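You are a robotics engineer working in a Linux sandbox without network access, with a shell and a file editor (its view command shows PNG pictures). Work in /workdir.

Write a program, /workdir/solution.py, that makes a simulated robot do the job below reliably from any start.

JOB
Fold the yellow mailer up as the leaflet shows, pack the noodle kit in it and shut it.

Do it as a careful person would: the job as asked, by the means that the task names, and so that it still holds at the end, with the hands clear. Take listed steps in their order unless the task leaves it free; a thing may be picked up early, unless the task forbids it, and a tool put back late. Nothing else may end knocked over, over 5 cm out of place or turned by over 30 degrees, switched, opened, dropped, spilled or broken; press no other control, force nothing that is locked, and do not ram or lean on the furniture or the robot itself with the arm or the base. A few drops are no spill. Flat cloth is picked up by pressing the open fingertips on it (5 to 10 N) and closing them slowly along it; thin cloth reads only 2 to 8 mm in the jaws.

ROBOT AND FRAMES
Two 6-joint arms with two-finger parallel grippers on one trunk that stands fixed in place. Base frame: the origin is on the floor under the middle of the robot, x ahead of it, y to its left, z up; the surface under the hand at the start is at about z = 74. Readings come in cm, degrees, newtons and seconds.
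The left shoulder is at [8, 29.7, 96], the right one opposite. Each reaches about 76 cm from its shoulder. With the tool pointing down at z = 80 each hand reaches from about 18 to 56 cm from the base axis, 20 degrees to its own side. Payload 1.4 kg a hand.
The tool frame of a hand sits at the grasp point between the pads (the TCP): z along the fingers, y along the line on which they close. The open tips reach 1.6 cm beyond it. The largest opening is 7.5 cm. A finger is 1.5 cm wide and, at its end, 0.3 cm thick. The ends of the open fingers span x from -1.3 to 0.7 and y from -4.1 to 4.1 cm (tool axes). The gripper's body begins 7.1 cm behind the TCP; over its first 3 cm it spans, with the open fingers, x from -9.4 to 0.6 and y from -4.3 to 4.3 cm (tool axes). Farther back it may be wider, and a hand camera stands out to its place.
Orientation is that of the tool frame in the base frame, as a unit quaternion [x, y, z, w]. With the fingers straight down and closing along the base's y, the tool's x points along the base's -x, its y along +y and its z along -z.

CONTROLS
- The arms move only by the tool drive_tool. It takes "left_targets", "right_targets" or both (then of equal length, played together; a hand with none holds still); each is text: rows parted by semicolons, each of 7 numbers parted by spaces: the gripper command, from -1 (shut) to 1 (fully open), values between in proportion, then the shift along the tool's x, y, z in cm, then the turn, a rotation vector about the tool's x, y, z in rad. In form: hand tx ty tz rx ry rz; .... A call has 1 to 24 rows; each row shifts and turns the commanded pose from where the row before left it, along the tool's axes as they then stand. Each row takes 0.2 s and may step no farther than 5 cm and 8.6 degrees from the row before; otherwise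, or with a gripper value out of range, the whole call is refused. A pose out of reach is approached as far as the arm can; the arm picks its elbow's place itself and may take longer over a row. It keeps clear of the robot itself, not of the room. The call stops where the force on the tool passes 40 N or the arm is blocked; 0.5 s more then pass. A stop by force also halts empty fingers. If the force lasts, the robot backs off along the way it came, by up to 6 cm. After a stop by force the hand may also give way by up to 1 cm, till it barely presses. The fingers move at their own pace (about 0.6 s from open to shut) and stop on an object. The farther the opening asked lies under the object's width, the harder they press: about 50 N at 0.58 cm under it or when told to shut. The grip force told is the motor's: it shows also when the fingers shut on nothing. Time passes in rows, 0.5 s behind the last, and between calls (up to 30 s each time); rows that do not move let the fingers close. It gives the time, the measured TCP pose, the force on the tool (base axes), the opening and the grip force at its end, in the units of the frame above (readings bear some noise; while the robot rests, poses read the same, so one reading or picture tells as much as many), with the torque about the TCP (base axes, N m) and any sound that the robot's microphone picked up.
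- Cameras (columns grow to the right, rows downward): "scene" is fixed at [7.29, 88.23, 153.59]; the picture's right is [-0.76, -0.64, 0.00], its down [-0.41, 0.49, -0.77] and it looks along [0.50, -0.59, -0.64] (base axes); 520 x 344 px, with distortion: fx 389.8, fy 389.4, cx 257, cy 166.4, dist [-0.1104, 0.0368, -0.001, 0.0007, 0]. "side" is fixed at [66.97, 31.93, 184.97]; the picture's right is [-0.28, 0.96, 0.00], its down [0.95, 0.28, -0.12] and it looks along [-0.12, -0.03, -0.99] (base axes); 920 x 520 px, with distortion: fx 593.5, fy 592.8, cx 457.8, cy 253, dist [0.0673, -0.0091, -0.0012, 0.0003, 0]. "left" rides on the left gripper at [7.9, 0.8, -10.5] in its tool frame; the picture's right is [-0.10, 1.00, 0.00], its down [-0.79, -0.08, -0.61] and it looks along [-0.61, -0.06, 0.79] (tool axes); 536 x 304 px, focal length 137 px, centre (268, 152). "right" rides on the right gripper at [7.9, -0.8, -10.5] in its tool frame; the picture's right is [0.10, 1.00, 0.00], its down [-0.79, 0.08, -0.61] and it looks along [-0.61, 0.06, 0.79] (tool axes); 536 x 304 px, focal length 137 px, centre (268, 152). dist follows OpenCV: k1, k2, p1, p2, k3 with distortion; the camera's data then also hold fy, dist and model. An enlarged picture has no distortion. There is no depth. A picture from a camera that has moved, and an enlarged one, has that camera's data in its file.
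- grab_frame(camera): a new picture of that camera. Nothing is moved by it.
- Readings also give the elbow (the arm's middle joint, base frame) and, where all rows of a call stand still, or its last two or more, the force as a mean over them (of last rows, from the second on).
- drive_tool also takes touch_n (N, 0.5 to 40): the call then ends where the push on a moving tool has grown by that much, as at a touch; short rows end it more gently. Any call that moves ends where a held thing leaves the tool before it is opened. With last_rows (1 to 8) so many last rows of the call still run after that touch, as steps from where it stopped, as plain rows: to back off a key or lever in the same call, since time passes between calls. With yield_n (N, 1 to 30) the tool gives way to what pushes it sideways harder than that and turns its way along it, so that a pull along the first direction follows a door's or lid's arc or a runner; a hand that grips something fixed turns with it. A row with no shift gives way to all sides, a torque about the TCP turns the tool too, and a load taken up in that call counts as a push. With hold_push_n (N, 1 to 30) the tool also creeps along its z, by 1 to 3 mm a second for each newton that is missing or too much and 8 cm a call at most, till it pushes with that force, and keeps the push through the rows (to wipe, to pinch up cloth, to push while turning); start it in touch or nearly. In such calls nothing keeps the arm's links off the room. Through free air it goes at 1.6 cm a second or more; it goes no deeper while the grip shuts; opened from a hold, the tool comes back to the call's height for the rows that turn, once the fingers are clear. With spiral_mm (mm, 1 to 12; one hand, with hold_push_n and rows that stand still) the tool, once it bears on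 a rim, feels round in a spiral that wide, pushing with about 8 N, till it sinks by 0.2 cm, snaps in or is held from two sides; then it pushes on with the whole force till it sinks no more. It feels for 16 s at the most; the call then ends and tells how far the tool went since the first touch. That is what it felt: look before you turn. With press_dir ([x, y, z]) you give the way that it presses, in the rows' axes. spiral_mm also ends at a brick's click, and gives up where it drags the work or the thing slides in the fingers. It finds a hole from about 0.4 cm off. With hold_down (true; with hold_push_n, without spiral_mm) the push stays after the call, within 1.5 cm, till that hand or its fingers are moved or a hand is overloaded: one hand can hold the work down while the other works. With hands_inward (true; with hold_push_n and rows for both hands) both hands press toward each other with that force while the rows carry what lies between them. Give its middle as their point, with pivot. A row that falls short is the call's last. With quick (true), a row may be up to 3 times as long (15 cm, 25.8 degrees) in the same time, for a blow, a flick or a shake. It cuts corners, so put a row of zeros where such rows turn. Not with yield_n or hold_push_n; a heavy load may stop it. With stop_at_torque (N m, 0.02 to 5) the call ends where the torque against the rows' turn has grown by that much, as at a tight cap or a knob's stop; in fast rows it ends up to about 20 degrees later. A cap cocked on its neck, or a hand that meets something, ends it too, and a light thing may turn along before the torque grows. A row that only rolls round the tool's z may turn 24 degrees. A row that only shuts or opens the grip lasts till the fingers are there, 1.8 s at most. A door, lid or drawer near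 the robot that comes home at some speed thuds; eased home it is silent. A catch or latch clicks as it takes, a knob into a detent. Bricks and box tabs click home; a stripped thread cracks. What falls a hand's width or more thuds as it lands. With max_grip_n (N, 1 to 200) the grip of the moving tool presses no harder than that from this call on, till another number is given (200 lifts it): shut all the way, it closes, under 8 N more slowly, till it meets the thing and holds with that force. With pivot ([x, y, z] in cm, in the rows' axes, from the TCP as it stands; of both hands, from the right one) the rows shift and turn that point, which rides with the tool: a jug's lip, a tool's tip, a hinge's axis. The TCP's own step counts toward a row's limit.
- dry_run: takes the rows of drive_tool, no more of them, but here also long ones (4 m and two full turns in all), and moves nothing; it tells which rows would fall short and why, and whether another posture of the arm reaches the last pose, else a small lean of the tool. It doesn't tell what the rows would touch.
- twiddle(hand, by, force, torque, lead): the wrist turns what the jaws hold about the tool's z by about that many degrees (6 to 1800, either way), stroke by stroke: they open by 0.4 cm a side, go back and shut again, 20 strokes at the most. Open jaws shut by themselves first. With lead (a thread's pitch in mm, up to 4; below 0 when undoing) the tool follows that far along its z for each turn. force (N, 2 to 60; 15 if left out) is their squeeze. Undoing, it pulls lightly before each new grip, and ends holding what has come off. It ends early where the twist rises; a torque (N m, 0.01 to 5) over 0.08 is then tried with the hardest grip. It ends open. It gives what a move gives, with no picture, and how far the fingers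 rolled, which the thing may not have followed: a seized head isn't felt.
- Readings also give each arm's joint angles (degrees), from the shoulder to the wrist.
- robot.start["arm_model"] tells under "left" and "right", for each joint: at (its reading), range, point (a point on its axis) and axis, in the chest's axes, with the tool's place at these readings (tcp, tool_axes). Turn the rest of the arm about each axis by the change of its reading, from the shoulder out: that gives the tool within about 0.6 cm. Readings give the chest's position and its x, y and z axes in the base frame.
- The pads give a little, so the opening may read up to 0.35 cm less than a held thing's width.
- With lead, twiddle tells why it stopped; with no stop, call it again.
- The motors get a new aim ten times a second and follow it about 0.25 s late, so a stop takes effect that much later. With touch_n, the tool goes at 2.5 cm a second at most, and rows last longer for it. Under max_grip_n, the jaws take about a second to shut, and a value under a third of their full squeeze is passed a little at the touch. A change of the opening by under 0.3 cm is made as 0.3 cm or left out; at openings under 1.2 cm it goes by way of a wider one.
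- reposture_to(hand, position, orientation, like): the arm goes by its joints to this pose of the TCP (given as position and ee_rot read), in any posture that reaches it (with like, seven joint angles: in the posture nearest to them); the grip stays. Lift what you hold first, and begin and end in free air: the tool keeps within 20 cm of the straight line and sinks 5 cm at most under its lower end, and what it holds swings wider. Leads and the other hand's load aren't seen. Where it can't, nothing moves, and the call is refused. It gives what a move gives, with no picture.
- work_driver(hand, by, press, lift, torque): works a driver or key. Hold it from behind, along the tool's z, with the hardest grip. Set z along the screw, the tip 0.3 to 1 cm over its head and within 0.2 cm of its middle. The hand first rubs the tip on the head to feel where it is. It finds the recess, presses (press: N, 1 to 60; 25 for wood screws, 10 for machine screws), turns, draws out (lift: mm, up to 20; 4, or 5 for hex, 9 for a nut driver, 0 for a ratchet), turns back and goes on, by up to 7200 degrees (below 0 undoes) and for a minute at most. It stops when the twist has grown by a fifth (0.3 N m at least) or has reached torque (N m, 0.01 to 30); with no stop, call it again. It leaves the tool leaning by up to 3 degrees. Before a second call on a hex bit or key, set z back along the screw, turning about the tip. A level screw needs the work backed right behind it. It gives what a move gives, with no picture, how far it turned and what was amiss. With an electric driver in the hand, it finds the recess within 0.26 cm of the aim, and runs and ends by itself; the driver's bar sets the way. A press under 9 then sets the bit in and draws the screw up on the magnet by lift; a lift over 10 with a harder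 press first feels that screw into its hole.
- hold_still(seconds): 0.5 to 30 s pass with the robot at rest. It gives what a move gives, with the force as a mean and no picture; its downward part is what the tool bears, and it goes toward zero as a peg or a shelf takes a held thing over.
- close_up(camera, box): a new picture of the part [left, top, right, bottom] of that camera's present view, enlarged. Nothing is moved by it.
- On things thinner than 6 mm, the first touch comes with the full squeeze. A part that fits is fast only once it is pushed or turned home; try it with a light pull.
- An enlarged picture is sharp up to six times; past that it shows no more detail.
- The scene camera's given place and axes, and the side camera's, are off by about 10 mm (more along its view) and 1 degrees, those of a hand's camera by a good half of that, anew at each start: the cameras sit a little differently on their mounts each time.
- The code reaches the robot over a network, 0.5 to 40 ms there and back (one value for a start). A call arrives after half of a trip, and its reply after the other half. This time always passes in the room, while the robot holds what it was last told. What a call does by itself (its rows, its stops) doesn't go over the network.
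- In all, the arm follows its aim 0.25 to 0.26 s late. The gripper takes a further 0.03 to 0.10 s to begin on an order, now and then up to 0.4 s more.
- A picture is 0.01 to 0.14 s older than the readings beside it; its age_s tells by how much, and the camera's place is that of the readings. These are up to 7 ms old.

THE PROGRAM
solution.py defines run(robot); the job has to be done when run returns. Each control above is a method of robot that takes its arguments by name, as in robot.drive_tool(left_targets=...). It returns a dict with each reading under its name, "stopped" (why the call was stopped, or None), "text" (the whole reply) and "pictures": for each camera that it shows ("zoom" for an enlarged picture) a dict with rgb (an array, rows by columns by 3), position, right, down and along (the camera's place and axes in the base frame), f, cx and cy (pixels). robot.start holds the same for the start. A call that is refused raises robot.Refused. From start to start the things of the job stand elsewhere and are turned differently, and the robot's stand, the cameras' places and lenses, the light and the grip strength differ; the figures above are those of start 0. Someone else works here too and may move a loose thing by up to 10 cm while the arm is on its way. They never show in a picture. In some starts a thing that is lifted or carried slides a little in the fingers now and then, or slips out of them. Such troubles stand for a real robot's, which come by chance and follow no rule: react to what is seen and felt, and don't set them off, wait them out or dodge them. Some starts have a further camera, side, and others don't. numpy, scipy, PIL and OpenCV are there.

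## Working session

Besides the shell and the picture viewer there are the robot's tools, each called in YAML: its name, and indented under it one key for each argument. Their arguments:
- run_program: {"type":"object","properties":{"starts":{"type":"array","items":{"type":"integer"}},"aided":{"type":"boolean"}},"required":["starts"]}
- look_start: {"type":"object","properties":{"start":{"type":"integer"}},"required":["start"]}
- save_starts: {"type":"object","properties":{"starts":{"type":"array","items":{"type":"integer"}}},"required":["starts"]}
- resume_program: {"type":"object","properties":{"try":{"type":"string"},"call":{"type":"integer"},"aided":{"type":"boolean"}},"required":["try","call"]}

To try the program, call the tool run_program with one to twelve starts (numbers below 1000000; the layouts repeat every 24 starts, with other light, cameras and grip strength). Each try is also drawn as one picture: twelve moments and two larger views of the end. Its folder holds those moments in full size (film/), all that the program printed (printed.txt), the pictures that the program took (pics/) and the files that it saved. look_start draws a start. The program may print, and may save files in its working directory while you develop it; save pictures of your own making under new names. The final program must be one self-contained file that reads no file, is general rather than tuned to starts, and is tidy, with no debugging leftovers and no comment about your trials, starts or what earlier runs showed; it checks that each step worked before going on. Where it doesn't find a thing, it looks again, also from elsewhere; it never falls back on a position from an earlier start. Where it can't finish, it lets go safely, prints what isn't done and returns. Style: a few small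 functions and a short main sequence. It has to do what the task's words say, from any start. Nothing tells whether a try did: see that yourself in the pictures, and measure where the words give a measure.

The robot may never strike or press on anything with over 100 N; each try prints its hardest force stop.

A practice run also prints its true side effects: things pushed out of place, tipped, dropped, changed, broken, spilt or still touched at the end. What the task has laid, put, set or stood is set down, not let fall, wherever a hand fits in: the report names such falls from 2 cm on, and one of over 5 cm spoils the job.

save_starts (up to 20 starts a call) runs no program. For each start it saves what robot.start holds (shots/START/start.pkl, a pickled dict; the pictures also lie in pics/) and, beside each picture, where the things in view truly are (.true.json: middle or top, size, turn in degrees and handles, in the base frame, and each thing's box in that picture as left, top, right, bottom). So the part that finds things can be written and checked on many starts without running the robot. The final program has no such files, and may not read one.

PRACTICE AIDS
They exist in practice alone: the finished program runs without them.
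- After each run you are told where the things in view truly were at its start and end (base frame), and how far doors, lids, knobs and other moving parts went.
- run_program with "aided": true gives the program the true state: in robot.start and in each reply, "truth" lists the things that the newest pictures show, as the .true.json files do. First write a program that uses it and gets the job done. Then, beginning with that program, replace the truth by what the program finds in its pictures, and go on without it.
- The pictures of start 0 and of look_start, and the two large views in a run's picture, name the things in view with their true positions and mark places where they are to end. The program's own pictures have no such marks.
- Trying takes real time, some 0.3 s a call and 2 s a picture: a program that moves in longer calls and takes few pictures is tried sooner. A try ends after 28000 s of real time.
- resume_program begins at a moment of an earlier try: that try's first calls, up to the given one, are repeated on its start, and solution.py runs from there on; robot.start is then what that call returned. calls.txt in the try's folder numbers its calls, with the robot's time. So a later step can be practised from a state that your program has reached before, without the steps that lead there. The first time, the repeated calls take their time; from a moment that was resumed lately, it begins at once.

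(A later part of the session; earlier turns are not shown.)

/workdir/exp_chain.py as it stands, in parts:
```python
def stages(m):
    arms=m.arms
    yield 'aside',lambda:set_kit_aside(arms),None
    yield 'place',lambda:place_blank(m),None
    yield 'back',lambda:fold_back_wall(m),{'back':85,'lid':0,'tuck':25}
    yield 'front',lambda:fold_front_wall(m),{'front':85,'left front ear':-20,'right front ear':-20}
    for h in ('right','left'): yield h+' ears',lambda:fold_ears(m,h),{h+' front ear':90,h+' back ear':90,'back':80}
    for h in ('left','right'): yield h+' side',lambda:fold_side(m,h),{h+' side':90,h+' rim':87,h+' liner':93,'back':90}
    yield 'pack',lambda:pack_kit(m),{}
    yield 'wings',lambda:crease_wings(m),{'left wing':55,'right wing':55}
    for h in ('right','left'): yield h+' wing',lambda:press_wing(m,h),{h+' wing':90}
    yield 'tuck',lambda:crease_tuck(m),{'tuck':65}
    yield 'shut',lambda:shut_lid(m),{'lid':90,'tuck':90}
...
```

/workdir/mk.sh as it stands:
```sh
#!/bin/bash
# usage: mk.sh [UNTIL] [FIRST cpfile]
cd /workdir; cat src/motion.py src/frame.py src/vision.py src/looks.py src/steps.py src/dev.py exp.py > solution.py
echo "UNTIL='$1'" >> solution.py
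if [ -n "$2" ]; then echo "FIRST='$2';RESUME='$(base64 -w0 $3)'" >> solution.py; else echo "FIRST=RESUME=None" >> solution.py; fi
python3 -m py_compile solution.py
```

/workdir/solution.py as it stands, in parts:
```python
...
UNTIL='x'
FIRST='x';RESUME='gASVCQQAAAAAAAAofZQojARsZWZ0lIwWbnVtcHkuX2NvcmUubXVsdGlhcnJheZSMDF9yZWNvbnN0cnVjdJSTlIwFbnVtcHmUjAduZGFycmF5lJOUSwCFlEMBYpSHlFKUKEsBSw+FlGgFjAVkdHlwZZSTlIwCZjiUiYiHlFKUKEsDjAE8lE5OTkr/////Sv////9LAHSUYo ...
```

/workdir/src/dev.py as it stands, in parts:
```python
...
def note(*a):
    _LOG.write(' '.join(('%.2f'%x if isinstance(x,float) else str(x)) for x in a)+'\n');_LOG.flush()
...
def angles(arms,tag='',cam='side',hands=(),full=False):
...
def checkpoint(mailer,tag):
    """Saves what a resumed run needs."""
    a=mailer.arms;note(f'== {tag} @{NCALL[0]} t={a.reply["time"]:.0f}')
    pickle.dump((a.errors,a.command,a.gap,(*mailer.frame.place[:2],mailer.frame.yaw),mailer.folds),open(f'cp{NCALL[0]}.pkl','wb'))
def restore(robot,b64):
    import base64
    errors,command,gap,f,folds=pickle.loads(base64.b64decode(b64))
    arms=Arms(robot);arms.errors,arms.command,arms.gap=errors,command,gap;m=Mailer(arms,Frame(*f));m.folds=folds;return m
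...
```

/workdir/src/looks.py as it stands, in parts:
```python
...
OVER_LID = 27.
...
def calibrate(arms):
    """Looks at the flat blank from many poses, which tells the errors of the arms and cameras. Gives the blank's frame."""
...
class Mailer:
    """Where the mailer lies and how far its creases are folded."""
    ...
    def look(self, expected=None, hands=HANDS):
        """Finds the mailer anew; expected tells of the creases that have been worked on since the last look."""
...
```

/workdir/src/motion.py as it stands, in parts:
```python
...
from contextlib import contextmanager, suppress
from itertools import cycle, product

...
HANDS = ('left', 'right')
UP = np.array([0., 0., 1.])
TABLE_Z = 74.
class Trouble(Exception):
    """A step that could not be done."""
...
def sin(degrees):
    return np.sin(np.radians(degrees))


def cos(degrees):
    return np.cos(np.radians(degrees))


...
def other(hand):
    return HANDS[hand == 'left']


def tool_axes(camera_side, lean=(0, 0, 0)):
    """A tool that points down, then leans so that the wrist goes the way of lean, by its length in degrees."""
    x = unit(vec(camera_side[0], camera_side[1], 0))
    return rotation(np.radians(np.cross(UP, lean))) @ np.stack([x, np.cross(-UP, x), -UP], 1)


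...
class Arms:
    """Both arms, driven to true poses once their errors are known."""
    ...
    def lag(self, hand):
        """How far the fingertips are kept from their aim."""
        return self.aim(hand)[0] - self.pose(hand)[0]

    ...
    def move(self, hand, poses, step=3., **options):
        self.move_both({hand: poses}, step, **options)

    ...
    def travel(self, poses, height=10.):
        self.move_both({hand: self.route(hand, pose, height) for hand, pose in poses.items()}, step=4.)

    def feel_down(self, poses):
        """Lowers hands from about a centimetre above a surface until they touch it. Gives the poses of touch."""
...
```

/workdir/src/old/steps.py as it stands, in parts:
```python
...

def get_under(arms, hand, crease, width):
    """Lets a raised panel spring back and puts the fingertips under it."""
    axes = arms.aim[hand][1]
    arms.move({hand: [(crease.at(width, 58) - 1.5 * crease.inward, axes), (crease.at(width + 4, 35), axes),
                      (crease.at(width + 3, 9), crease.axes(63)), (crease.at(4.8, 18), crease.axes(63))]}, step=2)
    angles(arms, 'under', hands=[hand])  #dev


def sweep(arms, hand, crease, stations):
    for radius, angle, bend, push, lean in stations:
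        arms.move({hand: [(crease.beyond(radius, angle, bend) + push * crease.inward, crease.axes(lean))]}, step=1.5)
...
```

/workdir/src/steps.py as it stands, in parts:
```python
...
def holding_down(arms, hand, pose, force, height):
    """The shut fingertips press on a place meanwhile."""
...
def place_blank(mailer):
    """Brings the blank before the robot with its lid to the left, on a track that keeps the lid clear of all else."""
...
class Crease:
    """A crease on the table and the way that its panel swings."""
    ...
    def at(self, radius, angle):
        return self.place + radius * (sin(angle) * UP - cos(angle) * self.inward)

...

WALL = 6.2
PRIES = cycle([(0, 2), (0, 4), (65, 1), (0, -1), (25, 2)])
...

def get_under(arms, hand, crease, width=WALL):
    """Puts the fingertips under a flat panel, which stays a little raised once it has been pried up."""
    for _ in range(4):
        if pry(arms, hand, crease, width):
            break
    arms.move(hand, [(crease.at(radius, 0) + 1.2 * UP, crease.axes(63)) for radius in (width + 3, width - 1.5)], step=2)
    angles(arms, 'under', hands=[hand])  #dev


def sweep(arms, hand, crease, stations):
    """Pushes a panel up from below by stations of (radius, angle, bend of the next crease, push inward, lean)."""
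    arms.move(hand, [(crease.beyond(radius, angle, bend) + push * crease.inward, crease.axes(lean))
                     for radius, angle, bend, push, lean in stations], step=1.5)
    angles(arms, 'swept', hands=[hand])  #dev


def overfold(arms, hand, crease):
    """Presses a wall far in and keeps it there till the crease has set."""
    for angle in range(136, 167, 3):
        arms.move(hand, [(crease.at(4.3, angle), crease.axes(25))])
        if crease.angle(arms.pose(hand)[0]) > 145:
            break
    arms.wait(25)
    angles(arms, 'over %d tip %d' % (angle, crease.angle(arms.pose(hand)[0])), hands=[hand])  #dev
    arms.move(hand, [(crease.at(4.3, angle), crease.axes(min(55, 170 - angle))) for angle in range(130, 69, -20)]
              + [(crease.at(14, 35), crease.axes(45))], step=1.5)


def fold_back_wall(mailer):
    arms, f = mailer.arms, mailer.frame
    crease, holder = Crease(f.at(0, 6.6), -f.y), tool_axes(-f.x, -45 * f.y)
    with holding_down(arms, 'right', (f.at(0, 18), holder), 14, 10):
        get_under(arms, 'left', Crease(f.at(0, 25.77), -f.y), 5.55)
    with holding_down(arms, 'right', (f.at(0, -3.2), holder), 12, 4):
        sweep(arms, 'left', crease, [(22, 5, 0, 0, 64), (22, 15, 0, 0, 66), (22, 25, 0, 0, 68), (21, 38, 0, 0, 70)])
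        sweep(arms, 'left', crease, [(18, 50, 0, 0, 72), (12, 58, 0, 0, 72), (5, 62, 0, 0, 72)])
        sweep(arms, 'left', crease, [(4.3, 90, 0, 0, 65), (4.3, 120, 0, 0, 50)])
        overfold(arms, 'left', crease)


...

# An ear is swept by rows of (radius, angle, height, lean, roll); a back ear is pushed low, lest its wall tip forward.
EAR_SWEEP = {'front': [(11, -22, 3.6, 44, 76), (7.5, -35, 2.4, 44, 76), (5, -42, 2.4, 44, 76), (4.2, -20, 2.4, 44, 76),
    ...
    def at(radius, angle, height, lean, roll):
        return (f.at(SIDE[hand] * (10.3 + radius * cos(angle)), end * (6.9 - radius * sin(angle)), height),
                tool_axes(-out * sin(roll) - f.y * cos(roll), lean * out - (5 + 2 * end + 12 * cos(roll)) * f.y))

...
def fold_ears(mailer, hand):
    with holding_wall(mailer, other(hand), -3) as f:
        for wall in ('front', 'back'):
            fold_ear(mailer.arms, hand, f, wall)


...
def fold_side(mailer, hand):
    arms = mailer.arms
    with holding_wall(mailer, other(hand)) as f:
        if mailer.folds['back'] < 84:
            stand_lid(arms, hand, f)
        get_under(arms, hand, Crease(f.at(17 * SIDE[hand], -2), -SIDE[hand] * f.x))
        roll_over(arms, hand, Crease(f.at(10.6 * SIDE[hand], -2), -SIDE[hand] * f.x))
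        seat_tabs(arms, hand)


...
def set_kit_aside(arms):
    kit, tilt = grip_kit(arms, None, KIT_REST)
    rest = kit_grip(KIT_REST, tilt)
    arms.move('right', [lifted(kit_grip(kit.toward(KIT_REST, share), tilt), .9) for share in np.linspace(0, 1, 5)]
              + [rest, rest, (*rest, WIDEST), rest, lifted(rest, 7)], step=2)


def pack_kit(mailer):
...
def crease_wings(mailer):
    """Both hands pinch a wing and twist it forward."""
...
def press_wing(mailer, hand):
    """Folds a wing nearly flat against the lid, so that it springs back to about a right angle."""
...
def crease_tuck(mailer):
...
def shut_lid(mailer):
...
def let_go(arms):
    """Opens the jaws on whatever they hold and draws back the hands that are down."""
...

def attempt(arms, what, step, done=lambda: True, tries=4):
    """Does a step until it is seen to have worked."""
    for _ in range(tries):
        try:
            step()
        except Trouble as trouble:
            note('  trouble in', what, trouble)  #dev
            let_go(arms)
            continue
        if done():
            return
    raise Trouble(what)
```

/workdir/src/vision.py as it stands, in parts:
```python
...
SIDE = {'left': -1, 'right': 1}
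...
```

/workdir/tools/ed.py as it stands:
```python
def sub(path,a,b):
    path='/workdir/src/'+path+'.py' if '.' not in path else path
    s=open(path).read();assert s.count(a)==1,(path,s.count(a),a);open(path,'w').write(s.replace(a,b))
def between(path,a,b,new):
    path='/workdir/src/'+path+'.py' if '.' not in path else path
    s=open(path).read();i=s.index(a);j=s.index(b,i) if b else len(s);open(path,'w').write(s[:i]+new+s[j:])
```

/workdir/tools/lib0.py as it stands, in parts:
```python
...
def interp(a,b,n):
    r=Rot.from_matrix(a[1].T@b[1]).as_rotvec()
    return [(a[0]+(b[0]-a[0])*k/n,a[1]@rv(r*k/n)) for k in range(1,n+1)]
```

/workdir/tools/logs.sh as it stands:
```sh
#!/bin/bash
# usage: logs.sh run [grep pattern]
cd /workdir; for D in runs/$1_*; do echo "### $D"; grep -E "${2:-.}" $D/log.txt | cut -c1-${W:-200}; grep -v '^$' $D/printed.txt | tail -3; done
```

```bash
cd /workdir && cat > t.py <<'E'
exec(open('tools/ed.py').read())
between('steps',"PRIES = ","def get_under",'''PRIES = cycle([(0, 5), (0, 8), (30, 1), (0, 1)])


def pry(arms, hand, crease, width, push):
    """Takes a flat panel up to about 55 degrees: the fingertips push against its edge and carry it up, each time
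    with another twist and lean. Tells whether they kept the edge all the way."""
    twist, lean = next(PRIES)
    axes = tool_axes(crease.along * cos(twist) + crease.inward * sin(twist), (1 + twist / 3) * crease.along - lean * crease.inward)
    arms.gap[hand] = 0
    arms.travel({hand: (crease.at(width + 1.8, 0) + 2 * UP, axes)}, 4)
    table = arms.feel_down({hand: (crease.at(width + 1.8, 0) + UP, axes)})[hand][0][2] - TABLE_Z
    edge = lambda angle, inside: (crease.at(width, angle) + inside * crease.inward + table * UP, axes)
    arms.move(hand, [edge(-5, -1.8)] + [edge(angle, np.interp(angle, (25, 60), (push, 2.7)))
                                        for angle in (*range(-5, 12, 2), *range(15, 61, 5))], step=.7)
    angles(arms, 'pried %d %d table %.2f' % (twist, lean, table), hands=[hand])  #dev
    kept = arms.lag(hand) @ crease.inward > .9
    arms.move(hand, [edge(60, -1.5), edge(75, -7)], step=2)
    return kept


''')
between('steps',"def get_under","def sweep",'''def get_under(arms, hand, crease, width):
    """Puts the fingertips under a panel that has been pried up and stays a little raised."""
    outside, under = ((crease.at(radius, 0) + 1.2 * UP, crease.axes(63)) for radius in (width + 3, width - 1.5))
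    arms.gap[hand] = 0
    arms.travel({hand: outside}, 5)
    arms.move(hand, [under], step=2)
    angles(arms, 'under', hands=[hand])  #dev


''')
between('steps',"def fold_back_wall","# An ear is swept",'''def raise_edge(mailer, panel):
    """Pries up the front wall or the tuck flap while the other hand braces the blank."""
    arms, f = mailer.arms, mailer.frame
    hand, x, y, way, width = ('right', 3.5, -6.6, 1, WALL) if panel == 'front' else ('left', 0, 25.77, -1, TUCK)
    with holding_down(arms, other(hand), (f.at(x, y + 7 * way), tool_axes(-f.x, 42 * way * f.y)), 13, 10):
        pry(arms, hand, Crease(f.at(x, y), way * f.y), width, 4.4)


def fold_back_wall(mailer):
    arms, f = mailer.arms, mailer.frame
    crease = Crease(f.at(0, 6.6), -f.y)
    with holding_down(arms, 'right', (f.at(0, -3.2), tool_axes(-f.x, -42 * f.y)), 12, 10):
        get_under(arms, 'left', crease, 24.5)
        sweep(arms, 'left', crease, [(22, 5, 0, 0, 64), (22, 15, 0, 0, 66), (22, 25, 0, 0, 68), (21, 38, 0, 0, 70)])
        sweep(arms, 'left', crease, [(18, 50, 0, 0, 72), (12, 58, 0, 0, 72), (5, 62, 0, 0, 72)])
        sweep(arms, 'left', crease, [(4.3, 90, 0, 0, 65), (4.3, 120, 0, 0, 50)])
        overfold(arms, 'left', crease)


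def fold_front_wall(mailer):
    arms, f = mailer.arms, mailer.frame
    crease = Crease(f.at(3.5, -6.6), f.y)
    with holding_down(arms, 'left', (f.at(0, 2), tool_axes(-f.x, -35 * f.x)), 16, OVER_LID):
        get_under(arms, 'right', crease, WALL)
        sweep(arms, 'right', crease, [(4.3, 42, 0, 0, 62), (4.3, 85, 0, 0, 55), (4.3, 115, 0, 0, 35)])
        overfold(arms, 'right', crease)


''')
sub('steps',"WALL = 6.2","WALL, TUCK = 6.2, 5.55")
sub('steps',"        get_under(arms, hand, Crease(f.at(17 * SIDE[hand], -2), -SIDE[hand] * f.x))\n","""        rim = Crease(f.at(17 * SIDE[hand], -2), -SIDE[hand] * f.x)
        for _ in range(4):
            if pry(arms, hand, rim, WALL, 3.3):
                break
        get_under(arms, hand, rim, WALL)
""")
sub('exp_chain.py',"    yield 'back',","    for p in ('front','tuck'): yield 'raise '+p,lambda:raise_edge(m,p),{p:25}\n    yield 'back',")
E
python3 t.py; cp exp_chain.py exp.py; ./mk.sh shut "raise front" runs/092_start5/cp144.pkl
```

```text
(no output)
```

resume_program:
  try: "092_start5"
  call: 144
  aided: true

```text
start 5: the program ran to its end; ended at 478 s after 110 calls; force stops 0; side effects: none; picture: runs/112_start5/film.png
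truly, at the start (base frame, cm): yellow mailer middle [47.0, 17.9, 74.1], turned -79.0 degrees; noodle kit middle [55.2, -10.6, 76.0], turned 151.0 degrees; yellow mailer inside top [47.4, 18.0, 74.2], turned -79.0 degrees; yellow mailer left front ear middle [35.0, 29.1, 74.1], turned to -0.0 degrees (shut 90.0, open 0.0); yellow mailer front wall middle [37.5, 16.0, 74.1], turned to 0.0 degrees (shut 90.0, open 0.0); yellow mailer left outer wall middle [44.3, 31.4, 74.1], turned to 0.0 degrees (shut 90.0, open 0.0); yellow mailer left wall top middle [43.6, 34.6, 74.1], turned to 0.0 degrees (shut 90.0, open 0.0); yellow mailer left inner wall middle [43.0, 37.9, 74.1], turned to 0.0 degrees (shut 90.0, open 0.0); yellow mailer right front ear middle [40.3, 3.0, 74.1], turned to -0.0 degrees (shut 90.0, open 0.0); yellow mailer left back ear middle [53.7, 32.9, 74.1], turned to 0.0 degrees (shut 90.0, open 0.0); yellow mailer back wall middle [56.5, 19.9, 74.1], turned to -0.0 degrees (shut 90.0, open 0.0); yellow mailer right outer wall middle [49.7, 4.5, 74.1], turned to 0.0 degrees (shut 90.0, open 0.0); yellow mailer right wall top middle [50.4, 1.3, 74.1], turned to -0.0 degrees (shut 90.0, open 0.0); yellow mailer right back ear middle [59.0, 6.8, 74.1], turned to 0.0 degrees (shut 90.0, open 0.0); yellow mailer right inner wall middle [51.0, -2.0, 74.1], turned to -0.0 degrees (shut 90.0, open 0.0); yellow mailer left lid wing middle [63.7, 33.7, 74.1], turned to 0.0 degrees (shut 90.0, open 0.0)
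truly, at the end (base frame, cm): yellow mailer middle [41.2, 0.9, 74.1], turned -3.0 degrees; noodle kit middle [62.4, -25.1, 75.9], turned -175.0 degrees; yellow mailer inside top [41.2, 1.3, 74.2], turned -3.0 degrees; yellow mailer front wall middle [40.7, -8.7, 74.1], turned to 0.0 degrees (shut 90.0, open 0.0); yellow mailer left front ear middle [27.4, -7.9, 74.1], turned to 0.1 degrees (shut 90.0, open 0.0); yellow mailer left outer wall middle [27.5, 1.6, 74.1], turned to 0.0 degrees (shut 90.0, open 0.0); yellow mailer left wall top middle [24.2, 1.8, 74.1], turned to -0.2 degrees (shut 90.0, open 0.0); yellow mailer back wall middle [41.5, 7.5, 77.2], turned to 90.9 degrees (shut 90.0, open 0.0); yellow mailer left back ear middle [28.7, 9.6, 77.1], turned to -30.5 degrees (shut 90.0, open 0.0); yellow mailer left inner wall middle [20.9, 2.0, 74.1], turned to -0.1 degrees (shut 90.0, open 0.0); yellow mailer lid middle [41.6, 8.8, 86.6], turned to -12.9 degrees (shut 90.0, open 0.0); yellow mailer left lid wing middle [29.5, 9.4, 86.9], turned to 0.2 degrees (shut 90.0, open 0.0); yellow mailer right front ear middle [54.0, -9.3, 74.1], turned to 0.2 degrees (shut 90.0, open 0.0); yellow mailer right outer wall middle [54.9, 0.2, 74.1], turned to 0.0 degrees (shut 90.0, open 0.0); yellow mailer right back ear middle [54.5, 8.3, 77.1], turned to -30.5 degrees (shut 90.0, open 0.0); yellow mailer right wall top middle [58.2, 0.1, 74.1], turned to 0.1 degrees (shut 90.0, open 0.0)
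truly, parts that move: yellow mailer left front ear turns from 90 (shut) to 0 (open) degrees: -0 at the start, -0 to 0.3 on the way, 0.1 at the end; yellow mailer front wall turns from 90 (shut) to 0 (open) degrees: 0 at the start, 0 to 0.1 on the way, 0 at the end; yellow mailer left outer wall turns from 90 (shut) to 0 (open) degrees: 0 at the start, -0.1 to 0.2 on the way, 0 at the end; yellow mailer left wall top turns from 90 (shut) to 0 (open) degrees: 0 at the start, -0.2 to 0 on the way, -0.2 at the end; yellow mailer left inner wall turns from 90 (shut) to 0 (open) degrees: 0 at the start, -0.1 to 0 on the way, -0.1 at the end; yellow mailer right front ear turns from 90 (shut) to 0 (open) degrees: -0 at the start, -0 to 0.3 on the way, 0.2 at the end; yellow mailer left back ear turns from 90 (shut) to 0 (open) degrees: 0 at the start, -55.9 to 0.2 on the way, -30.5 at the end; yellow mailer back wall turns from 90 (shut) to 0 (open) degrees: -0 at the start, -0.1 to 156.8 on the way, 90.9 at the end
```

```bash
cd /workdir && W=190 tools/logs.sh 112
```

```text
### runs/112_start5
touch left 0.51
#17 pried 0 5 table -0.04: M(41.1 1.0 -3 0)  | r(3.5 -7.1 5.2) lag(0.1 0.1 0.1) F(1 0 -1)
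#24 LOOK 0.86 (40.9 1.0 357) err(-0.1 0.1 0.0)
== raise front @24 t=298
touch right 0.70
#40 pried 0 8 table 0.14: tu=7  | l(-0.1 26.2 4.8) lag(-0.1 -0.2 0.2) F(-0 -1 0)
#47 LOOK 0.86 (40.9 1.0 357) err(-0.2 0.2 -0.2) tu=6/7
== raise tuck @47 t=334
touch right 0.35
#58 under: li=2 tu=10  | l(-0.0 29.7 0.9) lag(0.1 -0.2 0.3) F(1 2 -2)
#60 swept: ba=27 li=12 tu=12  | l(-0.0 23.3 12.5) lag(0.0 -0.3 0.4) F(1 2 -1)
#62 swept: ba=63 li=-0 tu=9  | l(0.2 9.1 4.4) lag(-0.3 -0.2 0.0) F(-0 4 -0)
#64 swept: ba=125  | l(0.3 4.6 3.4) lag(-0.4 -0.3 0.3) F(-1 2 -1)
#74 over 157 tip 151: LBea=-56 RBea=-56 ba=157 li=-30 tu=3  | l(0.2 3.2 1.9) lag(-0.3 -0.6 -0.2) F(-1 6 9)
#81 LOOK 0.78 (40.9 1.0 357) err(-0.1 -0.0 -0.3) ba=83/91 LBea=0/-31 li=-3/-13 RBea=0/-31
== back @81 t=403
touch left 0.65
#90 under: LBea=-30 RBea=-30 ba=91 li=-13  | r(3.3 -11.2 1.5) lag(0.0 -0.0 -0.3) F(-0 -1 0)
#92 swept:  | r(3.2 -4.7 3.9) lag(0.1 0.0 -0.0) F(-0 0 -1)
#100 over 151 tip 147:  | r(3.1 -2.9 2.3) lag(0.1 0.1 -0.2) F(1 -1 -0)
#107 LOOK 0.79 (41.0 0.9 357) err(-0.2 -0.0 -0.2) ba=84/91 LBea=0/-30 li=-5/-13 RBea=0/-30
== front @107 t=466
TROUBLE the jaws did not get the card
```

```bash
cd /workdir && cat > t.py <<'E'
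exec(open('tools/ed.py').read())
between('steps',"PRIES = ","def get_under",'''PRIES = cycle([(0, 8, 3.4), (30, 3, 3.8), (0, 10, 4.4), (65, 1, 3.6), (0, 4, 3.8)])


def pry(arms, hand, crease, width):
    """Takes a flat panel up to about 55 degrees: the fingertips push against its edge and carry it up.
    Where they lose the edge, they try with another twist, lean and push."""
    for twist, lean, push in islice(PRIES, 3):
        axes = tool_axes(crease.along * cos(twist) + crease.inward * sin(twist), (1 + twist % 60 / 3) * crease.along - lean * crease.inward)
        arms.gap[hand] = 0
        arms.travel({hand: (crease.at(width + 1.8, 0) + 2 * UP, axes)}, 4)
        table = arms.feel_down({hand: (crease.at(width + 1.8, 0) + UP, axes)})[hand][0][2] - TABLE_Z
        edge = lambda angle, inside: (crease.at(width, angle) + inside * crease.inward + table * UP, axes)
        arms.move(hand, [edge(-5, -1.8), edge(-5, push)], step=.7)
        arms.move(hand, [edge(angle, np.interp(angle, (25, 60), (push, 2.7))) for angle in (*range(-3, 12, 2), *range(15, 61, 5))])
        angles(arms, 'pried %d %d %.1f table %.2f' % (twist, lean, push, table), hands=[hand])  #dev
        kept = arms.lag(hand) @ crease.inward > .6
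        arms.move(hand, [edge(60, -1.5), edge(75, -7)], step=2)
        if kept:
            return


''')
sub('motion','import cycle, product','import cycle, islice, product')
sub('steps',"way * f.y), width, 4.4)","way * f.y), width)")
sub('steps',"""        for _ in range(4):
            if pry(arms, hand, rim, WALL, 3.3):
                break
""","""        pry(arms, hand, rim, WALL)
""")
sub('steps',"(f.at(0, -3.2), tool_axes(-f.x, -42 * f.y)), 12","(f.at(0, -5), tool_axes(-f.x, -45 * f.y)), 12")
sub('steps',"range(136, 167, 3)","range(136, 161, 2)")
sub('steps',"[0]) > 145:","[0]) > 141:")
between('steps',"def attempt(",None,'''def attempt(arms, what, step, done, tries=5):
    """Does a step until it is seen to have worked."""
    for _ in range(tries):
        try:
            step()
        except Trouble as trouble:
            note('  trouble in', what, trouble)  #dev
            let_go(arms)
        if done():
            return
    raise Trouble(what)


def fold(mailer, what, step, wanted, also=None):
    """Works on creases until each stands at its wanted angle at least; also tells of others that give meanwhile."""
    def done():
        mailer.look({**{name: least + 10 for name, least in wanted.items()}, **(also or {})})
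        return all(mailer.folds[name] > least for name, least in wanted.items())

    attempt(mailer.arms, what, step, done)
''')
E
python3 t.py; cat > exp_chain.py <<'E'
def ears(wall,a): return {f'{h} {wall} ear':a for h in HANDS}
def stages(m):
    arms=m.arms
    def F(name,step,wanted,also=None): return name,lambda:fold(m,name,step,wanted,also)
    def again(step):
        for _ in range(4):
            try: return step()
            except Trouble as t: note('  trouble',t);let_go(arms)
        raise Trouble('gave up')
    yield 'aside',lambda:again(lambda:set_kit_aside(arms))
    yield 'place',lambda:again(lambda:place_blank(m))
    for p in ('front','tuck'): yield F('raise '+p,lambda:raise_edge(m,p),{p:15})
    yield F('back',lambda:fold_back_wall(m),{'back':75},{'lid':0,'tuck':20,**ears('back',-15)})
    yield F('front',lambda:fold_front_wall(m),{'front':75},ears('front',-15))
    for h in ('right','left'): yield F(h+' ears',lambda:fold_ears(m,h),{h+' front ear':75,h+' back ear':75},{'back':80})
    for h in ('left','right'): yield F(h+' side',lambda:fold_side(m,h),{h+' side':80},{h+' rim':87,h+' liner':93,'back':90})
    yield F('pack',lambda:pack_kit(m),{})
    yield F('wings',lambda:crease_wings(m),{'left wing':35,'right wing':35})
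    for h in ('right','left'): yield F(h+' wing',lambda:press_wing(m,h),{h+' wing':78})
    yield F('tuck',lambda:crease_tuck(m),{'tuck':50})
    yield F('shut',lambda:shut_lid(m),{},{'lid':90,'tuck':90})
def main(robot):
    if RESUME: m=restore(robot,RESUME)
    else:
        arms=Arms(robot);m=Mailer(arms,calibrate(arms));checkpoint(m,'calibrated')
    go=FIRST is None
    for name,step in stages(m):
        go=go or name==FIRST
        if not go: continue
        step();checkpoint(m,name)
        if name==UNTIL: break
E
cp exp_chain.py exp.py; ./mk.sh "left ears"
```

```text
(no output)
```

run_program:
  starts: [0,1,4,5,14]
  aided: true

```text
start 0: the program ran to its end; ended at 991 s after 523 calls; force stops 2, the hardest at 40 N; side effects: none; picture: runs/113_start0/film.png
truly, at the start (base frame, cm): yellow mailer middle [39.9, 20.8, 74.1], turned -85.0 degrees; noodle kit middle [71.5, -6.4, 75.9], turned 150.0 degrees; yellow mailer inside top [40.2, 20.8, 74.2], turned -85.0 degrees; yellow mailer front wall middle [30.2, 20.0, 74.1], turned to 0.0 degrees (shut 90.0, open 0.0); yellow mailer left front ear middle [29.2, 33.3, 74.1], turned to -0.0 degrees (shut 90.0, open 0.0); yellow mailer right front ear middle [31.4, 6.7, 74.1], turned to -0.0 degrees (shut 90.0, open 0.0); yellow mailer left outer wall middle [38.7, 34.4, 74.1], turned to 0.0 degrees (shut 90.0, open 0.0); yellow mailer right inner wall middle [41.5, 0.5, 74.1], turned to 0.0 degrees (shut 90.0, open 0.0); yellow mailer left wall top middle [38.5, 37.7, 74.1], turned to 0.0 degrees (shut 90.0, open 0.0); yellow mailer right wall top middle [41.2, 3.8, 74.1], turned to 0.0 degrees (shut 90.0, open 0.0); yellow mailer right outer wall middle [41.0, 7.1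, 74.1], turned to 0.0 degrees (shut 90.0, open 0.0); yellow mailer left inner wall middle [38.2, 41.0, 74.1], turned to 0.0 degrees (shut 90.0, open 0.0); yellow mailer back wall middle [49.5, 21.6, 74.1], turned to -0.0 degrees (shut 90.0, open 0.0); yellow mailer left back ear middle [48.3, 34.8, 74.1], turned to 0.0 degrees (shut 90.0, open 0.0); yellow mailer right back ear middle [50.5, 8.3, 74.1], turned to 0.0 degrees (shut 90.0, open 0.0); yellow mailer lid middle [59.1, 22.4, 74.1], turned to 0.0 degrees (shut 90.0, open 0.0)
truly, at the end (base frame, cm): yellow mailer middle [42.3, -0.1, 74.1], turned -90.0 degrees; noodle kit middle [62.5, -24.5, 75.9], turned -178.0 degrees; yellow mailer inside top [42.7, -0.1, 74.2], turned -90.0 degrees; yellow mailer right lid wing middle [52.0, -12.2, 86.6], turned to 0.2 degrees (shut 90.0, open 0.0); yellow mailer left lid wing middle [52.1, 12.0, 86.6], turned to 0.2 degrees (shut 90.0, open 0.0); yellow mailer right inner wall middle [42.2, -20.4, 74.2], turned to -0.1 degrees (shut 90.0, open 0.0); yellow mailer left inner wall middle [42.3, 20.2, 74.1], turned to -0.1 degrees (shut 90.0, open 0.0); yellow mailer right wall top middle [42.3, -17.1, 74.1], turned to 0.1 degrees (shut 90.0, open 0.0); yellow mailer left wall top middle [42.3, 16.9, 74.1], turned to -0.1 degrees (shut 90.0, open 0.0); yellow mailer right back ear middle [46.7, -10.5, 77.7], turned to 89.1 degrees (shut 90.0, open 0.0); yellow mailer left back ear middle [46.8, 10.3, 77.7], turned to 88.6 degrees (shut 90.0, open 0.0); yellow mailer left front ear middle [38.4, 10.2, 77.2], turned to 90.4 degrees (shut 90.0, open 0.0); yellow mailer right front ear middle [38.4, -10.5, 77.2], turned to 89.3 degrees (shut 90.0, open 0.0); yellow mailer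 right outer wall middle [42.3, -13.8, 74.1], turned to 0.4 degrees (shut 90.0, open 0.0); yellow mailer left outer wall middle [42.3, 13.6, 74.1], turned to 0.1 degrees (shut 90.0, open 0.0); yellow mailer tuck flap middle [51.4, -0.1, 94.4], turned to 65.6 degrees (shut 90.0, open 0.0)
truly, parts that move: yellow mailer front wall turns from 90 (shut) to 0 (open) degrees: 0 at the start, 0 to 143.1 on the way, 86 at the end; yellow mailer left front ear turns from 90 (shut) to 0 (open) degrees: -0 at the start, -10.4 to 153 on the way, 90.4 at the end; yellow mailer right front ear turns from 90 (shut) to 0 (open) degrees: -0 at the start, -10.4 to 151.8 on the way, 89.3 at the end; yellow mailer left outer wall turns from 90 (shut) to 0 (open) degrees: 0 at the start, 0 to 0.7 on the way, 0.1 at the end; yellow mailer right inner wall turns from 90 (shut) to 0 (open) degrees: 0 at the start, -0.1 to 0.2 on the way, -0.1 at the end; yellow mailer left wall top turns from 90 (shut) to 0 (open) degrees: 0 at the start, -0.1 to 0 on the way, -0.1 at the end; yellow mailer right wall top turns from 90 (shut) to 0 (open) degrees: 0 at the start, 0 to 1.1 on the way, 0.1 at the end; yellow mailer right outer wall turns from 90 (shut) to 0 (open) degrees: 0 at the start, 0 to 0.6 on the way, 0.4 at the end

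start 1: the program ran to its end; ended at 682 s after 324 calls; force stops 0; side effects: none; picture: runs/113_start1/film.png
truly, at the start (base frame, cm): yellow mailer middle [51.2, 14.7, 74.1], turned 30.0 degrees; noodle kit middle [54.0, -11.8, 75.9], turned -44.0 degrees; yellow mailer inside top [51.0, 15.1, 74.2], turned 30.0 degrees; yellow mailer left lid wing middle [31.0, 25.6, 74.1], turned to 0.0 degrees (shut 90.0, open 0.0); yellow mailer left back ear middle [35.0, 16.4, 74.1], turned to 0.0 degrees (shut 90.0, open 0.0); yellow mailer lid middle [41.6, 31.4, 74.1], turned to 0.0 degrees (shut 90.0, open 0.0); yellow mailer back wall middle [46.4, 23.1, 74.1], turned to -0.0 degrees (shut 90.0, open 0.0); yellow mailer tuck flap middle [37.0, 39.5, 74.1], turned to 0.0 degrees (shut 90.0, open 0.0); yellow mailer left outer wall middle [39.4, 7.9, 74.1], turned to -0.0 degrees (shut 90.0, open 0.0); yellow mailer left wall top middle [36.5, 6.2, 74.1], turned to 0.0 degrees (shut 90.0, open 0.0); yellow mailer left inner wall middle [33.7, 4.6, 74.1], turned to -0.0 degrees (shut 90.0, open 0.0); yellow mailer right lid wing middle [52.0, 37.7, 74.1], turned to 0.0 degrees (shut 90.0, open 0.0); yellow mailer right back ear middle [58.0, 29.7, 74.1], turned to 0.0 degrees (shut 90.0, open 0.0); yellow mailer left front ear middle [44.5, -0.2, 74.1], turned to -0.0 degrees (shut 90.0, open 0.0); yellow mailer front wall middle [56.1, 6.4, 74.1], turned to 0.0 degrees (shut 90.0, open 0.0); yellow mailer right outer wall middle [63.1, 21.6, 74.1], turned to 0.0 degrees (shut 90.0, open 0.0)
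truly, at the end (base frame, cm): yellow mailer middle [42.0, 0.1, 74.1], turned -91.0 degrees; noodle kit middle [62.6, -24.5, 75.9], turned 3.0 degrees; yellow mailer inside top [42.4, 0.1, 74.2], turned -91.0 degrees; yellow mailer right lid wing middle [50.9, -12.1, 86.8], turned to 0.1 degrees (shut 90.0, open 0.0); yellow mailer left lid wing middle [51.2, 12.1, 86.8], turned to 0.0 degrees (shut 90.0, open 0.0); yellow mailer left inner wall middle [42.2, 20.4, 74.1], turned to -0.0 degrees (shut 90.0, open 0.0); yellow mailer right inner wall middle [41.8, -20.2, 74.2], turned to -0.0 degrees (shut 90.0, open 0.0); yellow mailer left wall top middle [42.2, 17.1, 74.1], turned to -0.0 degrees (shut 90.0, open 0.0); yellow mailer right wall top middle [41.9, -17.0, 74.2], turned to 0.0 degrees (shut 90.0, open 0.0); yellow mailer left front ear middle [38.3, 10.5, 77.2], turned to 88.6 degrees (shut 90.0, open 0.0); yellow mailer right back ear middle [46.2, -10.2, 77.6], turned to 91.2 degrees (shut 90.0, open 0.0); yellow mailer left back ear middle [46.4, 10.2, 77.6], turned to 93.1 degrees (shut 90.0, open 0.0); yellow mailer right front ear middle [38.1, -10.2, 77.2], turned to 91.1 degrees (shut 90.0, open 0.0); yellow mailer left outer wall middle [42.2, 13.8, 74.1], turned to 0.0 degrees (shut 90.0, open 0.0); yellow mailer right outer wall middle [41.9, -13.6, 74.1], turned to 0.5 degrees (shut 90.0, open 0.0); yellow mailer tuck flap middle [49.8, 0.0, 94.5], turned to 66.4 degrees (shut 90.0, open 0.0)
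truly, parts that move: yellow mailer left lid wing turns from 90 (shut) to 0 (open) degrees: 0 at the start, 0 to 0 on the way, 0 at the end; yellow mailer left back ear turns from 90 (shut) to 0 (open) degrees: 0 at the start, -25.3 to 156 on the way, 93.1 at the end; yellow mailer lid turns from 90 (shut) to 0 (open) degrees: 0 at the start, -9.2 to 13.1 on the way, 0.3 at the end; yellow mailer back wall turns from 90 (shut) to 0 (open) degrees: -0 at the start, -0.1 to 148.3 on the way, 79.2 at the end; yellow mailer tuck flap turns from 90 (shut) to 0 (open) degrees: 0 at the start, 0 to 82.6 on the way, 66.4 at the end; yellow mailer left outer wall turns from 90 (shut) to 0 (open) degrees: -0 at the start, -0.8 to 0.1 on the way, 0 at the end; yellow mailer left wall top turns from 90 (shut) to 0 (open) degrees: 0 at the start, 0 to 0 on the way, -0 at the end; yellow mailer left inner wall turns from 90 (shut) to 0 (open) degrees: -0 at the start, -0 to -0 on the way, -0 at the end

start 4: the program ran to its end; ended at 944 s after 508 calls; force stops 0; side effects: none; picture: runs/113_start4/film.png
truly, at the start (base frame, cm): yellow mailer middle [47.4, 7.8, 74.1], turned 137.0 degrees; noodle kit middle [34.3, -27.0, 75.9], turned 46.0 degrees; yellow mailer inside top [47.1, 7.5, 74.2], turned 137.0 degrees; yellow mailer right outer wall middle [37.3, 17.0, 74.1], turned to 0.0 degrees (shut 90.0, open 0.0); yellow mailer right wall top middle [34.9, 19.3, 74.1], turned to 0.0 degrees (shut 90.0, open 0.0); yellow mailer right inner wall middle [32.4, 21.5, 74.1], turned to 0.0 degrees (shut 90.0, open 0.0); yellow mailer right back ear middle [31.1, 9.7, 74.1], turned to 0.0 degrees (shut 90.0, open 0.0); yellow mailer right front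 ear middle [44.1, 23.8, 74.1], turned to -0.0 degrees (shut 90.0, open 0.0); yellow mailer tuck flap middle [28.1, -13.3, 74.1], turned to -0.0 degrees (shut 90.0, open 0.0); yellow mailer back wall middle [40.8, 0.6, 74.1], turned to -0.0 degrees (shut 90.0, open 0.0); yellow mailer lid middle [34.4, -6.4, 74.1], turned to 0.0 degrees (shut 90.0, open 0.0); yellow mailer front wall middle [53.9, 14.9, 74.1], turned to 0.0 degrees (shut 90.0, open 0.0); yellow mailer right lid wing middle [25.3, 1.6, 74.1], turned to 0.0 degrees (shut 90.0, open 0.0); yellow mailer left lid wing middle [43.1, -14.8, 74.1], turned to 0.0 degrees (shut 90.0, open 0.0); yellow mailer left back ear middle [50.7, -8.3, 74.1], turned to 0.0 degrees (shut 90.0, open 0.0); yellow mailer left outer wall middle [57.5, -1.5, 74.1], turned to 0.0 degrees (shut 90.0, open 0.0)
truly, at the end (base frame, cm): yellow mailer middle [41.4, 0.2, 74.1], turned -89.0 degrees; noodle kit middle [52.4, -33.0, 75.9], turned -4.0 degrees; yellow mailer inside top [41.8, 0.2, 74.2], turned -89.0 degrees; yellow mailer left lid wing middle [50.0, 12.4, 86.8], turned to 0.3 degrees (shut 90.0, open 0.0); yellow mailer right lid wing middle [50.4, -11.8, 86.8], turned to -1.3 degrees (shut 90.0, open 0.0); yellow mailer right inner wall middle [41.7, -20.1, 74.2], turned to 0.7 degrees (shut 90.0, open 0.0); yellow mailer left inner wall middle [41.1, 20.5, 74.1], turned to -0.1 degrees (shut 90.0, open 0.0); yellow mailer left wall top middle [41.2, 17.2, 74.1], turned to -0.2 degrees (shut 90.0, open 0.0); yellow mailer right wall top middle [41.7, -16.9, 74.1], turned to 0.7 degrees (shut 90.0, open 0.0); yellow mailer right back ear middle [46.8, -12.4, 77.3], turned to 40.2 degrees (shut 90.0, open 0.0);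 yellow mailer left back ear middle [45.4, 10.6, 77.5], turned to 90.3 degrees (shut 90.0, open 0.0); yellow mailer left front ear middle [37.5, 10.5, 77.2], turned to 88.5 degrees (shut 90.0, open 0.0); yellow mailer left outer wall middle [41.2, 13.9, 74.1], turned to 0.2 degrees (shut 90.0, open 0.0); yellow mailer right front ear middle [37.7, -10.3, 77.2], turned to 89.4 degrees (shut 90.0, open 0.0); yellow mailer right outer wall middle [41.6, -13.5, 74.1], turned to 0.4 degrees (shut 90.0, open 0.0); yellow mailer tuck flap middle [49.0, 0.3, 94.6], turned to 65.4 degrees (shut 90.0, open 0.0)
truly, parts that move: yellow mailer right outer wall turns from 90 (shut) to 0 (open) degrees: 0 at the start, 0 to 2.4 on the way, 0.4 at the end; yellow mailer right wall top turns from 90 (shut) to 0 (open) degrees: 0 at the start, 0 to 0.9 on the way, 0.7 at the end; yellow mailer right inner wall turns from 90 (shut) to 0 (open) degrees: 0 at the start, 0 to 0.9 on the way, 0.7 at the end; yellow mailer right back ear turns from 90 (shut) to 0 (open) degrees: 0 at the start, -27.7 to 77.3 on the way, 40.2 at the end; yellow mailer right front ear turns from 90 (shut) to 0 (open) degrees: -0 at the start, -11.4 to 151.9 on the way, 89.4 at the end; yellow mailer tuck flap turns from 90 (shut) to 0 (open) degrees: -0 at the start, -0 to 67 on the way, 65.4 at the end; yellow mailer back wall turns from 90 (shut) to 0 (open) degrees: -0 at the start, -0 to 149.4 on the way, 80.7 at the end; yellow mailer lid turns from 90 (shut) to 0 (open) degrees: 0 at the start, -8.6 to 13.8 on the way, -0.9 at the end

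start 5: the program ran to its end; ended at 742 s after 364 calls; force stops 0; side effects: none; picture: runs/113_start5/film.png
truly, at the start (base frame, cm): yellow mailer middle [47.0, 17.9, 74.1], turned -79.0 degrees; noodle kit middle [55.2, -10.6, 76.0], turned 151.0 degrees; yellow mailer inside top [47.4, 18.0, 74.2], turned -79.0 degrees; yellow mailer left front ear middle [35.0, 29.1, 74.1], turned to -0.0 degrees (shut 90.0, open 0.0); yellow mailer front wall middle [37.5, 16.0, 74.1], turned to 0.0 degrees (shut 90.0, open 0.0); yellow mailer left outer wall middle [44.3, 31.4, 74.1], turned to 0.0 degrees (shut 90.0, open 0.0); yellow mailer left wall top middle [43.6, 34.6, 74.1], turned to 0.0 degrees (shut 90.0, open 0.0); yellow mailer left inner wall middle [43.0, 37.9, 74.1], turned to 0.0 degrees (shut 90.0, open 0.0); yellow mailer right front ear middle [40.3, 3.0, 74.1], turned to -0.0 degrees (shut 90.0, open 0.0); yellow mailer left back ear middle [53.7, 32.9, 74.1], turned to 0.0 degrees (shut 90.0, open 0.0); yellow mailer back wall middle [56.5, 19.9, 74.1], turned to -0.0 degrees (shut 90.0, open 0.0); yellow mailer right outer wall middle [49.7, 4.5, 74.1], turned to 0.0 degrees (shut 90.0, open 0.0); yellow mailer right wall top middle [50.4, 1.3, 74.1], turned to -0.0 degrees (shut 90.0, open 0.0); yellow mailer right back ear middle [59.0, 6.8, 74.1], turned to 0.0 degrees (shut 90.0, open 0.0); yellow mailer right inner wall middle [51.0, -2.0, 74.1], turned to -0.0 degrees (shut 90.0, open 0.0); yellow mailer left lid wing middle [63.7, 33.7, 74.1], turned to 0.0 degrees (shut 90.0, open 0.0)
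truly, at the end (base frame, cm): yellow mailer middle [41.9, 0.0, 74.1], turned -90.0 degrees; noodle kit middle [62.3, -24.9, 75.9], turned -175.0 degrees; yellow mailer inside top [42.3, 0.0, 74.2], turned -90.0 degrees; yellow mailer right lid wing middle [51.2, -12.1, 86.8], turned to 0.3 degrees (shut 90.0, open 0.0); yellow mailer left lid wing middle [51.3, 12.1, 86.8], turned to 0.1 degrees (shut 90.0, open 0.0); yellow mailer left inner wall middle [42.0, 20.3, 74.1], turned to -0.1 degrees (shut 90.0, open 0.0); yellow mailer right inner wall middle [41.8, -20.3, 74.2], turned to -0.0 degrees (shut 90.0, open 0.0); yellow mailer left wall top middle [42.0, 17.0, 74.1], turned to -0.1 degrees (shut 90.0, open 0.0); yellow mailer right wall top middle [41.9, -17.0, 74.1], turned to 0.1 degrees (shut 90.0, open 0.0); yellow mailer left back ear middle [46.3, 10.4, 77.6], turned to 88.8 degrees (shut 90.0, open 0.0); yellow mailer right back ear middle [46.2, -10.4, 77.6], turned to 88.2 degrees (shut 90.0, open 0.0); yellow mailer left front ear middle [38.2, 10.5, 77.2], turned to 88.4 degrees (shut 90.0, open 0.0); yellow mailer right front ear middle [38.1, -10.3, 77.2], turned to 90.2 degrees (shut 90.0, open 0.0); yellow mailer left outer wall middle [42.0, 13.7, 74.1], turned to 0.2 degrees (shut 90.0, open 0.0); yellow mailer right outer wall middle [41.9, -13.7, 74.1], turned to 0.4 degrees (shut 90.0, open 0.0); yellow mailer tuck flap middle [50.2, 0.0, 94.4], turned to 67.3 degrees (shut 90.0, open 0.0)
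truly, parts that move: yellow mailer left front ear turns from 90 (shut) to 0 (open) degrees: -0 at the start, -13.3 to 150.6 on the way, 88.4 at the end; yellow mailer front wall turns from 90 (shut) to 0 (open) degrees: 0 at the start, 0 to 144.5 on the way, 86.6 at the end; yellow mailer left outer wall turns from 90 (shut) to 0 (open) degrees: 0 at the start, 0 to 0.7 on the way, 0.2 at the end; yellow mailer left wall top turns from 90 (shut) to 0 (open) degrees: 0 at the start, -0.1 to 0 on the way, -0.1 at the end; yellow mailer left inner wall turns from 90 (shut) to 0 (open) degrees: 0 at the start, -0.1 to 0 on the way, -0.1 at the end; yellow mailer right front ear turns from 90 (shut) to 0 (open) degrees: -0 at the start, -13.3 to 152.6 on the way, 90.2 at the end; yellow mailer left back ear turns from 90 (shut) to 0 (open) degrees: 0 at the start, -25.2 to 149.1 on the way, 88.8 at the end; yellow mailer back wall turns from 90 (shut) to 0 (open) degrees: -0 at the start, -0 to 148.2 on the way, 78.1 at the end

start 14: the program ran to its end; ended at 849 s after 430 calls; force stops 0; side effects: none; picture: runs/113_start14/film.png
truly, at the start (base frame, cm): yellow mailer middle [46.1, 30.4, 74.1], turned -142.0 degrees; noodle kit middle [44.3, -13.4, 75.9], turned -52.0 degrees; yellow mailer inside top [46.4, 30.1, 74.2], turned -142.0 degrees; yellow mailer right front ear middle [29.8, 29.8, 74.1], turned to -0.0 degrees (shut 90.0, open 0.0); yellow mailer right outer wall middle [35.3, 22.0, 74.1], turned to 0.0 degrees (shut 90.0, open 0.0); yellow mailer right wall top middle [32.6, 20.0, 74.1], turned to 0.0 degrees (shut 90.0, open 0.0); yellow mailer front wall middle [40.2, 38.1, 74.1], turned to 0.0 degrees (shut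 90.0, open 0.0); yellow mailer right inner wall middle [30.0, 18.0, 74.1], turned to 0.0 degrees (shut 90.0, open 0.0); yellow mailer right back ear middle [41.4, 14.7, 74.1], turned to 0.0 degrees (shut 90.0, open 0.0); yellow mailer right lid wing middle [48.5, 7.6, 74.1], turned to 0.0 degrees (shut 90.0, open 0.0); yellow mailer back wall middle [52.1, 22.7, 74.1], turned to -0.0 degrees (shut 90.0, open 0.0); yellow mailer left front ear middle [50.8, 46.1, 74.1], turned to -0.0 degrees (shut 90.0, open 0.0); yellow mailer left outer wall middle [57.0, 38.8, 74.1], turned to 0.0 degrees (shut 90.0, open 0.0); yellow mailer left wall top middle [59.6, 40.8, 74.1], turned to 0.0 degrees (shut 90.0, open 0.0); yellow mailer lid middle [57.9, 15.2, 74.1], turned to 0.0 degrees (shut 90.0, open 0.0); yellow mailer left back ear middle [62.5, 31.0, 74.1], turned to 0.0 degrees (shut 90.0, open 0.0)
truly, at the end (base frame, cm): yellow mailer middle [42.0, -0.2, 74.1], turned -90.0 degrees; noodle kit middle [62.4, -25.2, 75.9], turned 4.0 degrees; yellow mailer inside top [42.4, -0.2, 74.2], turned -90.0 degrees; yellow mailer left lid wing middle [51.4, 11.9, 86.7], turned to 0.3 degrees (shut 90.0, open 0.0); yellow mailer right lid wing middle [51.5, -12.3, 86.7], turned to 0.3 degrees (shut 90.0, open 0.0); yellow mailer left inner wall middle [41.9, 20.1, 74.1], turned to 0.0 degrees (shut 90.0, open 0.0); yellow mailer left wall top middle [41.9, 16.8, 74.1], turned to -0.1 degrees (shut 90.0, open 0.0); yellow mailer right inner wall middle [42.1, -20.5, 74.2], turned to -0.0 degrees (shut 90.0, open 0.0); yellow mailer right wall top middle [42.1, -17.2, 74.2], turned to 0.0 degrees (shut 90.0, open 0.0); yellow mailer left back ear middle [46.3, 10.1, 77.6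], turned to 90.7 degrees (shut 90.0, open 0.0); yellow mailer left front ear middle [38.1, 10.1, 77.2], turned to 89.3 degrees (shut 90.0, open 0.0); yellow mailer left outer wall middle [41.9, 13.5, 74.1], turned to 0.0 degrees (shut 90.0, open 0.0); yellow mailer right back ear middle [46.4, -10.5, 77.6], turned to 90.0 degrees (shut 90.0, open 0.0); yellow mailer right front ear middle [38.2, -10.5, 77.2], turned to 90.8 degrees (shut 90.0, open 0.0); yellow mailer right outer wall middle [42.1, -13.9, 74.1], turned to 0.5 degrees (shut 90.0, open 0.0); yellow mailer tuck flap middle [52.2, -0.2, 95.5], turned to 26.6 degrees (shut 90.0, open 0.0)
truly, parts that move: yellow mailer right front ear turns from 90 (shut) to 0 (open) degrees: -0 at the start, -14.3 to 153.1 on the way, 90.8 at the end; yellow mailer right outer wall turns from 90 (shut) to 0 (open) degrees: 0 at the start, 0 to 0.7 on the way, 0.5 at the end; yellow mailer right wall top turns from 90 (shut) to 0 (open) degrees: 0 at the start, -0.1 to 0.2 on the way, 0 at the end; yellow mailer front wall turns from 90 (shut) to 0 (open) degrees: 0 at the start, 0 to 145 on the way, 86.3 at the end; yellow mailer right inner wall turns from 90 (shut) to 0 (open) degrees: 0 at the start, -0.1 to 0.1 on the way, -0 at the end; yellow mailer right back ear turns from 90 (shut) to 0 (open) degrees: 0 at the start, -18 to 151.3 on the way, 90 at the end; yellow mailer right lid wing turns from 90 (shut) to 0 (open) degrees: 0 at the start, 0 to 0.5 on the way, 0.3 at the end; yellow mailer back wall turns from 90 (shut) to 0 (open) degrees: -0 at the start, -0 to 145.8 on the way, 76.9 at the end
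```

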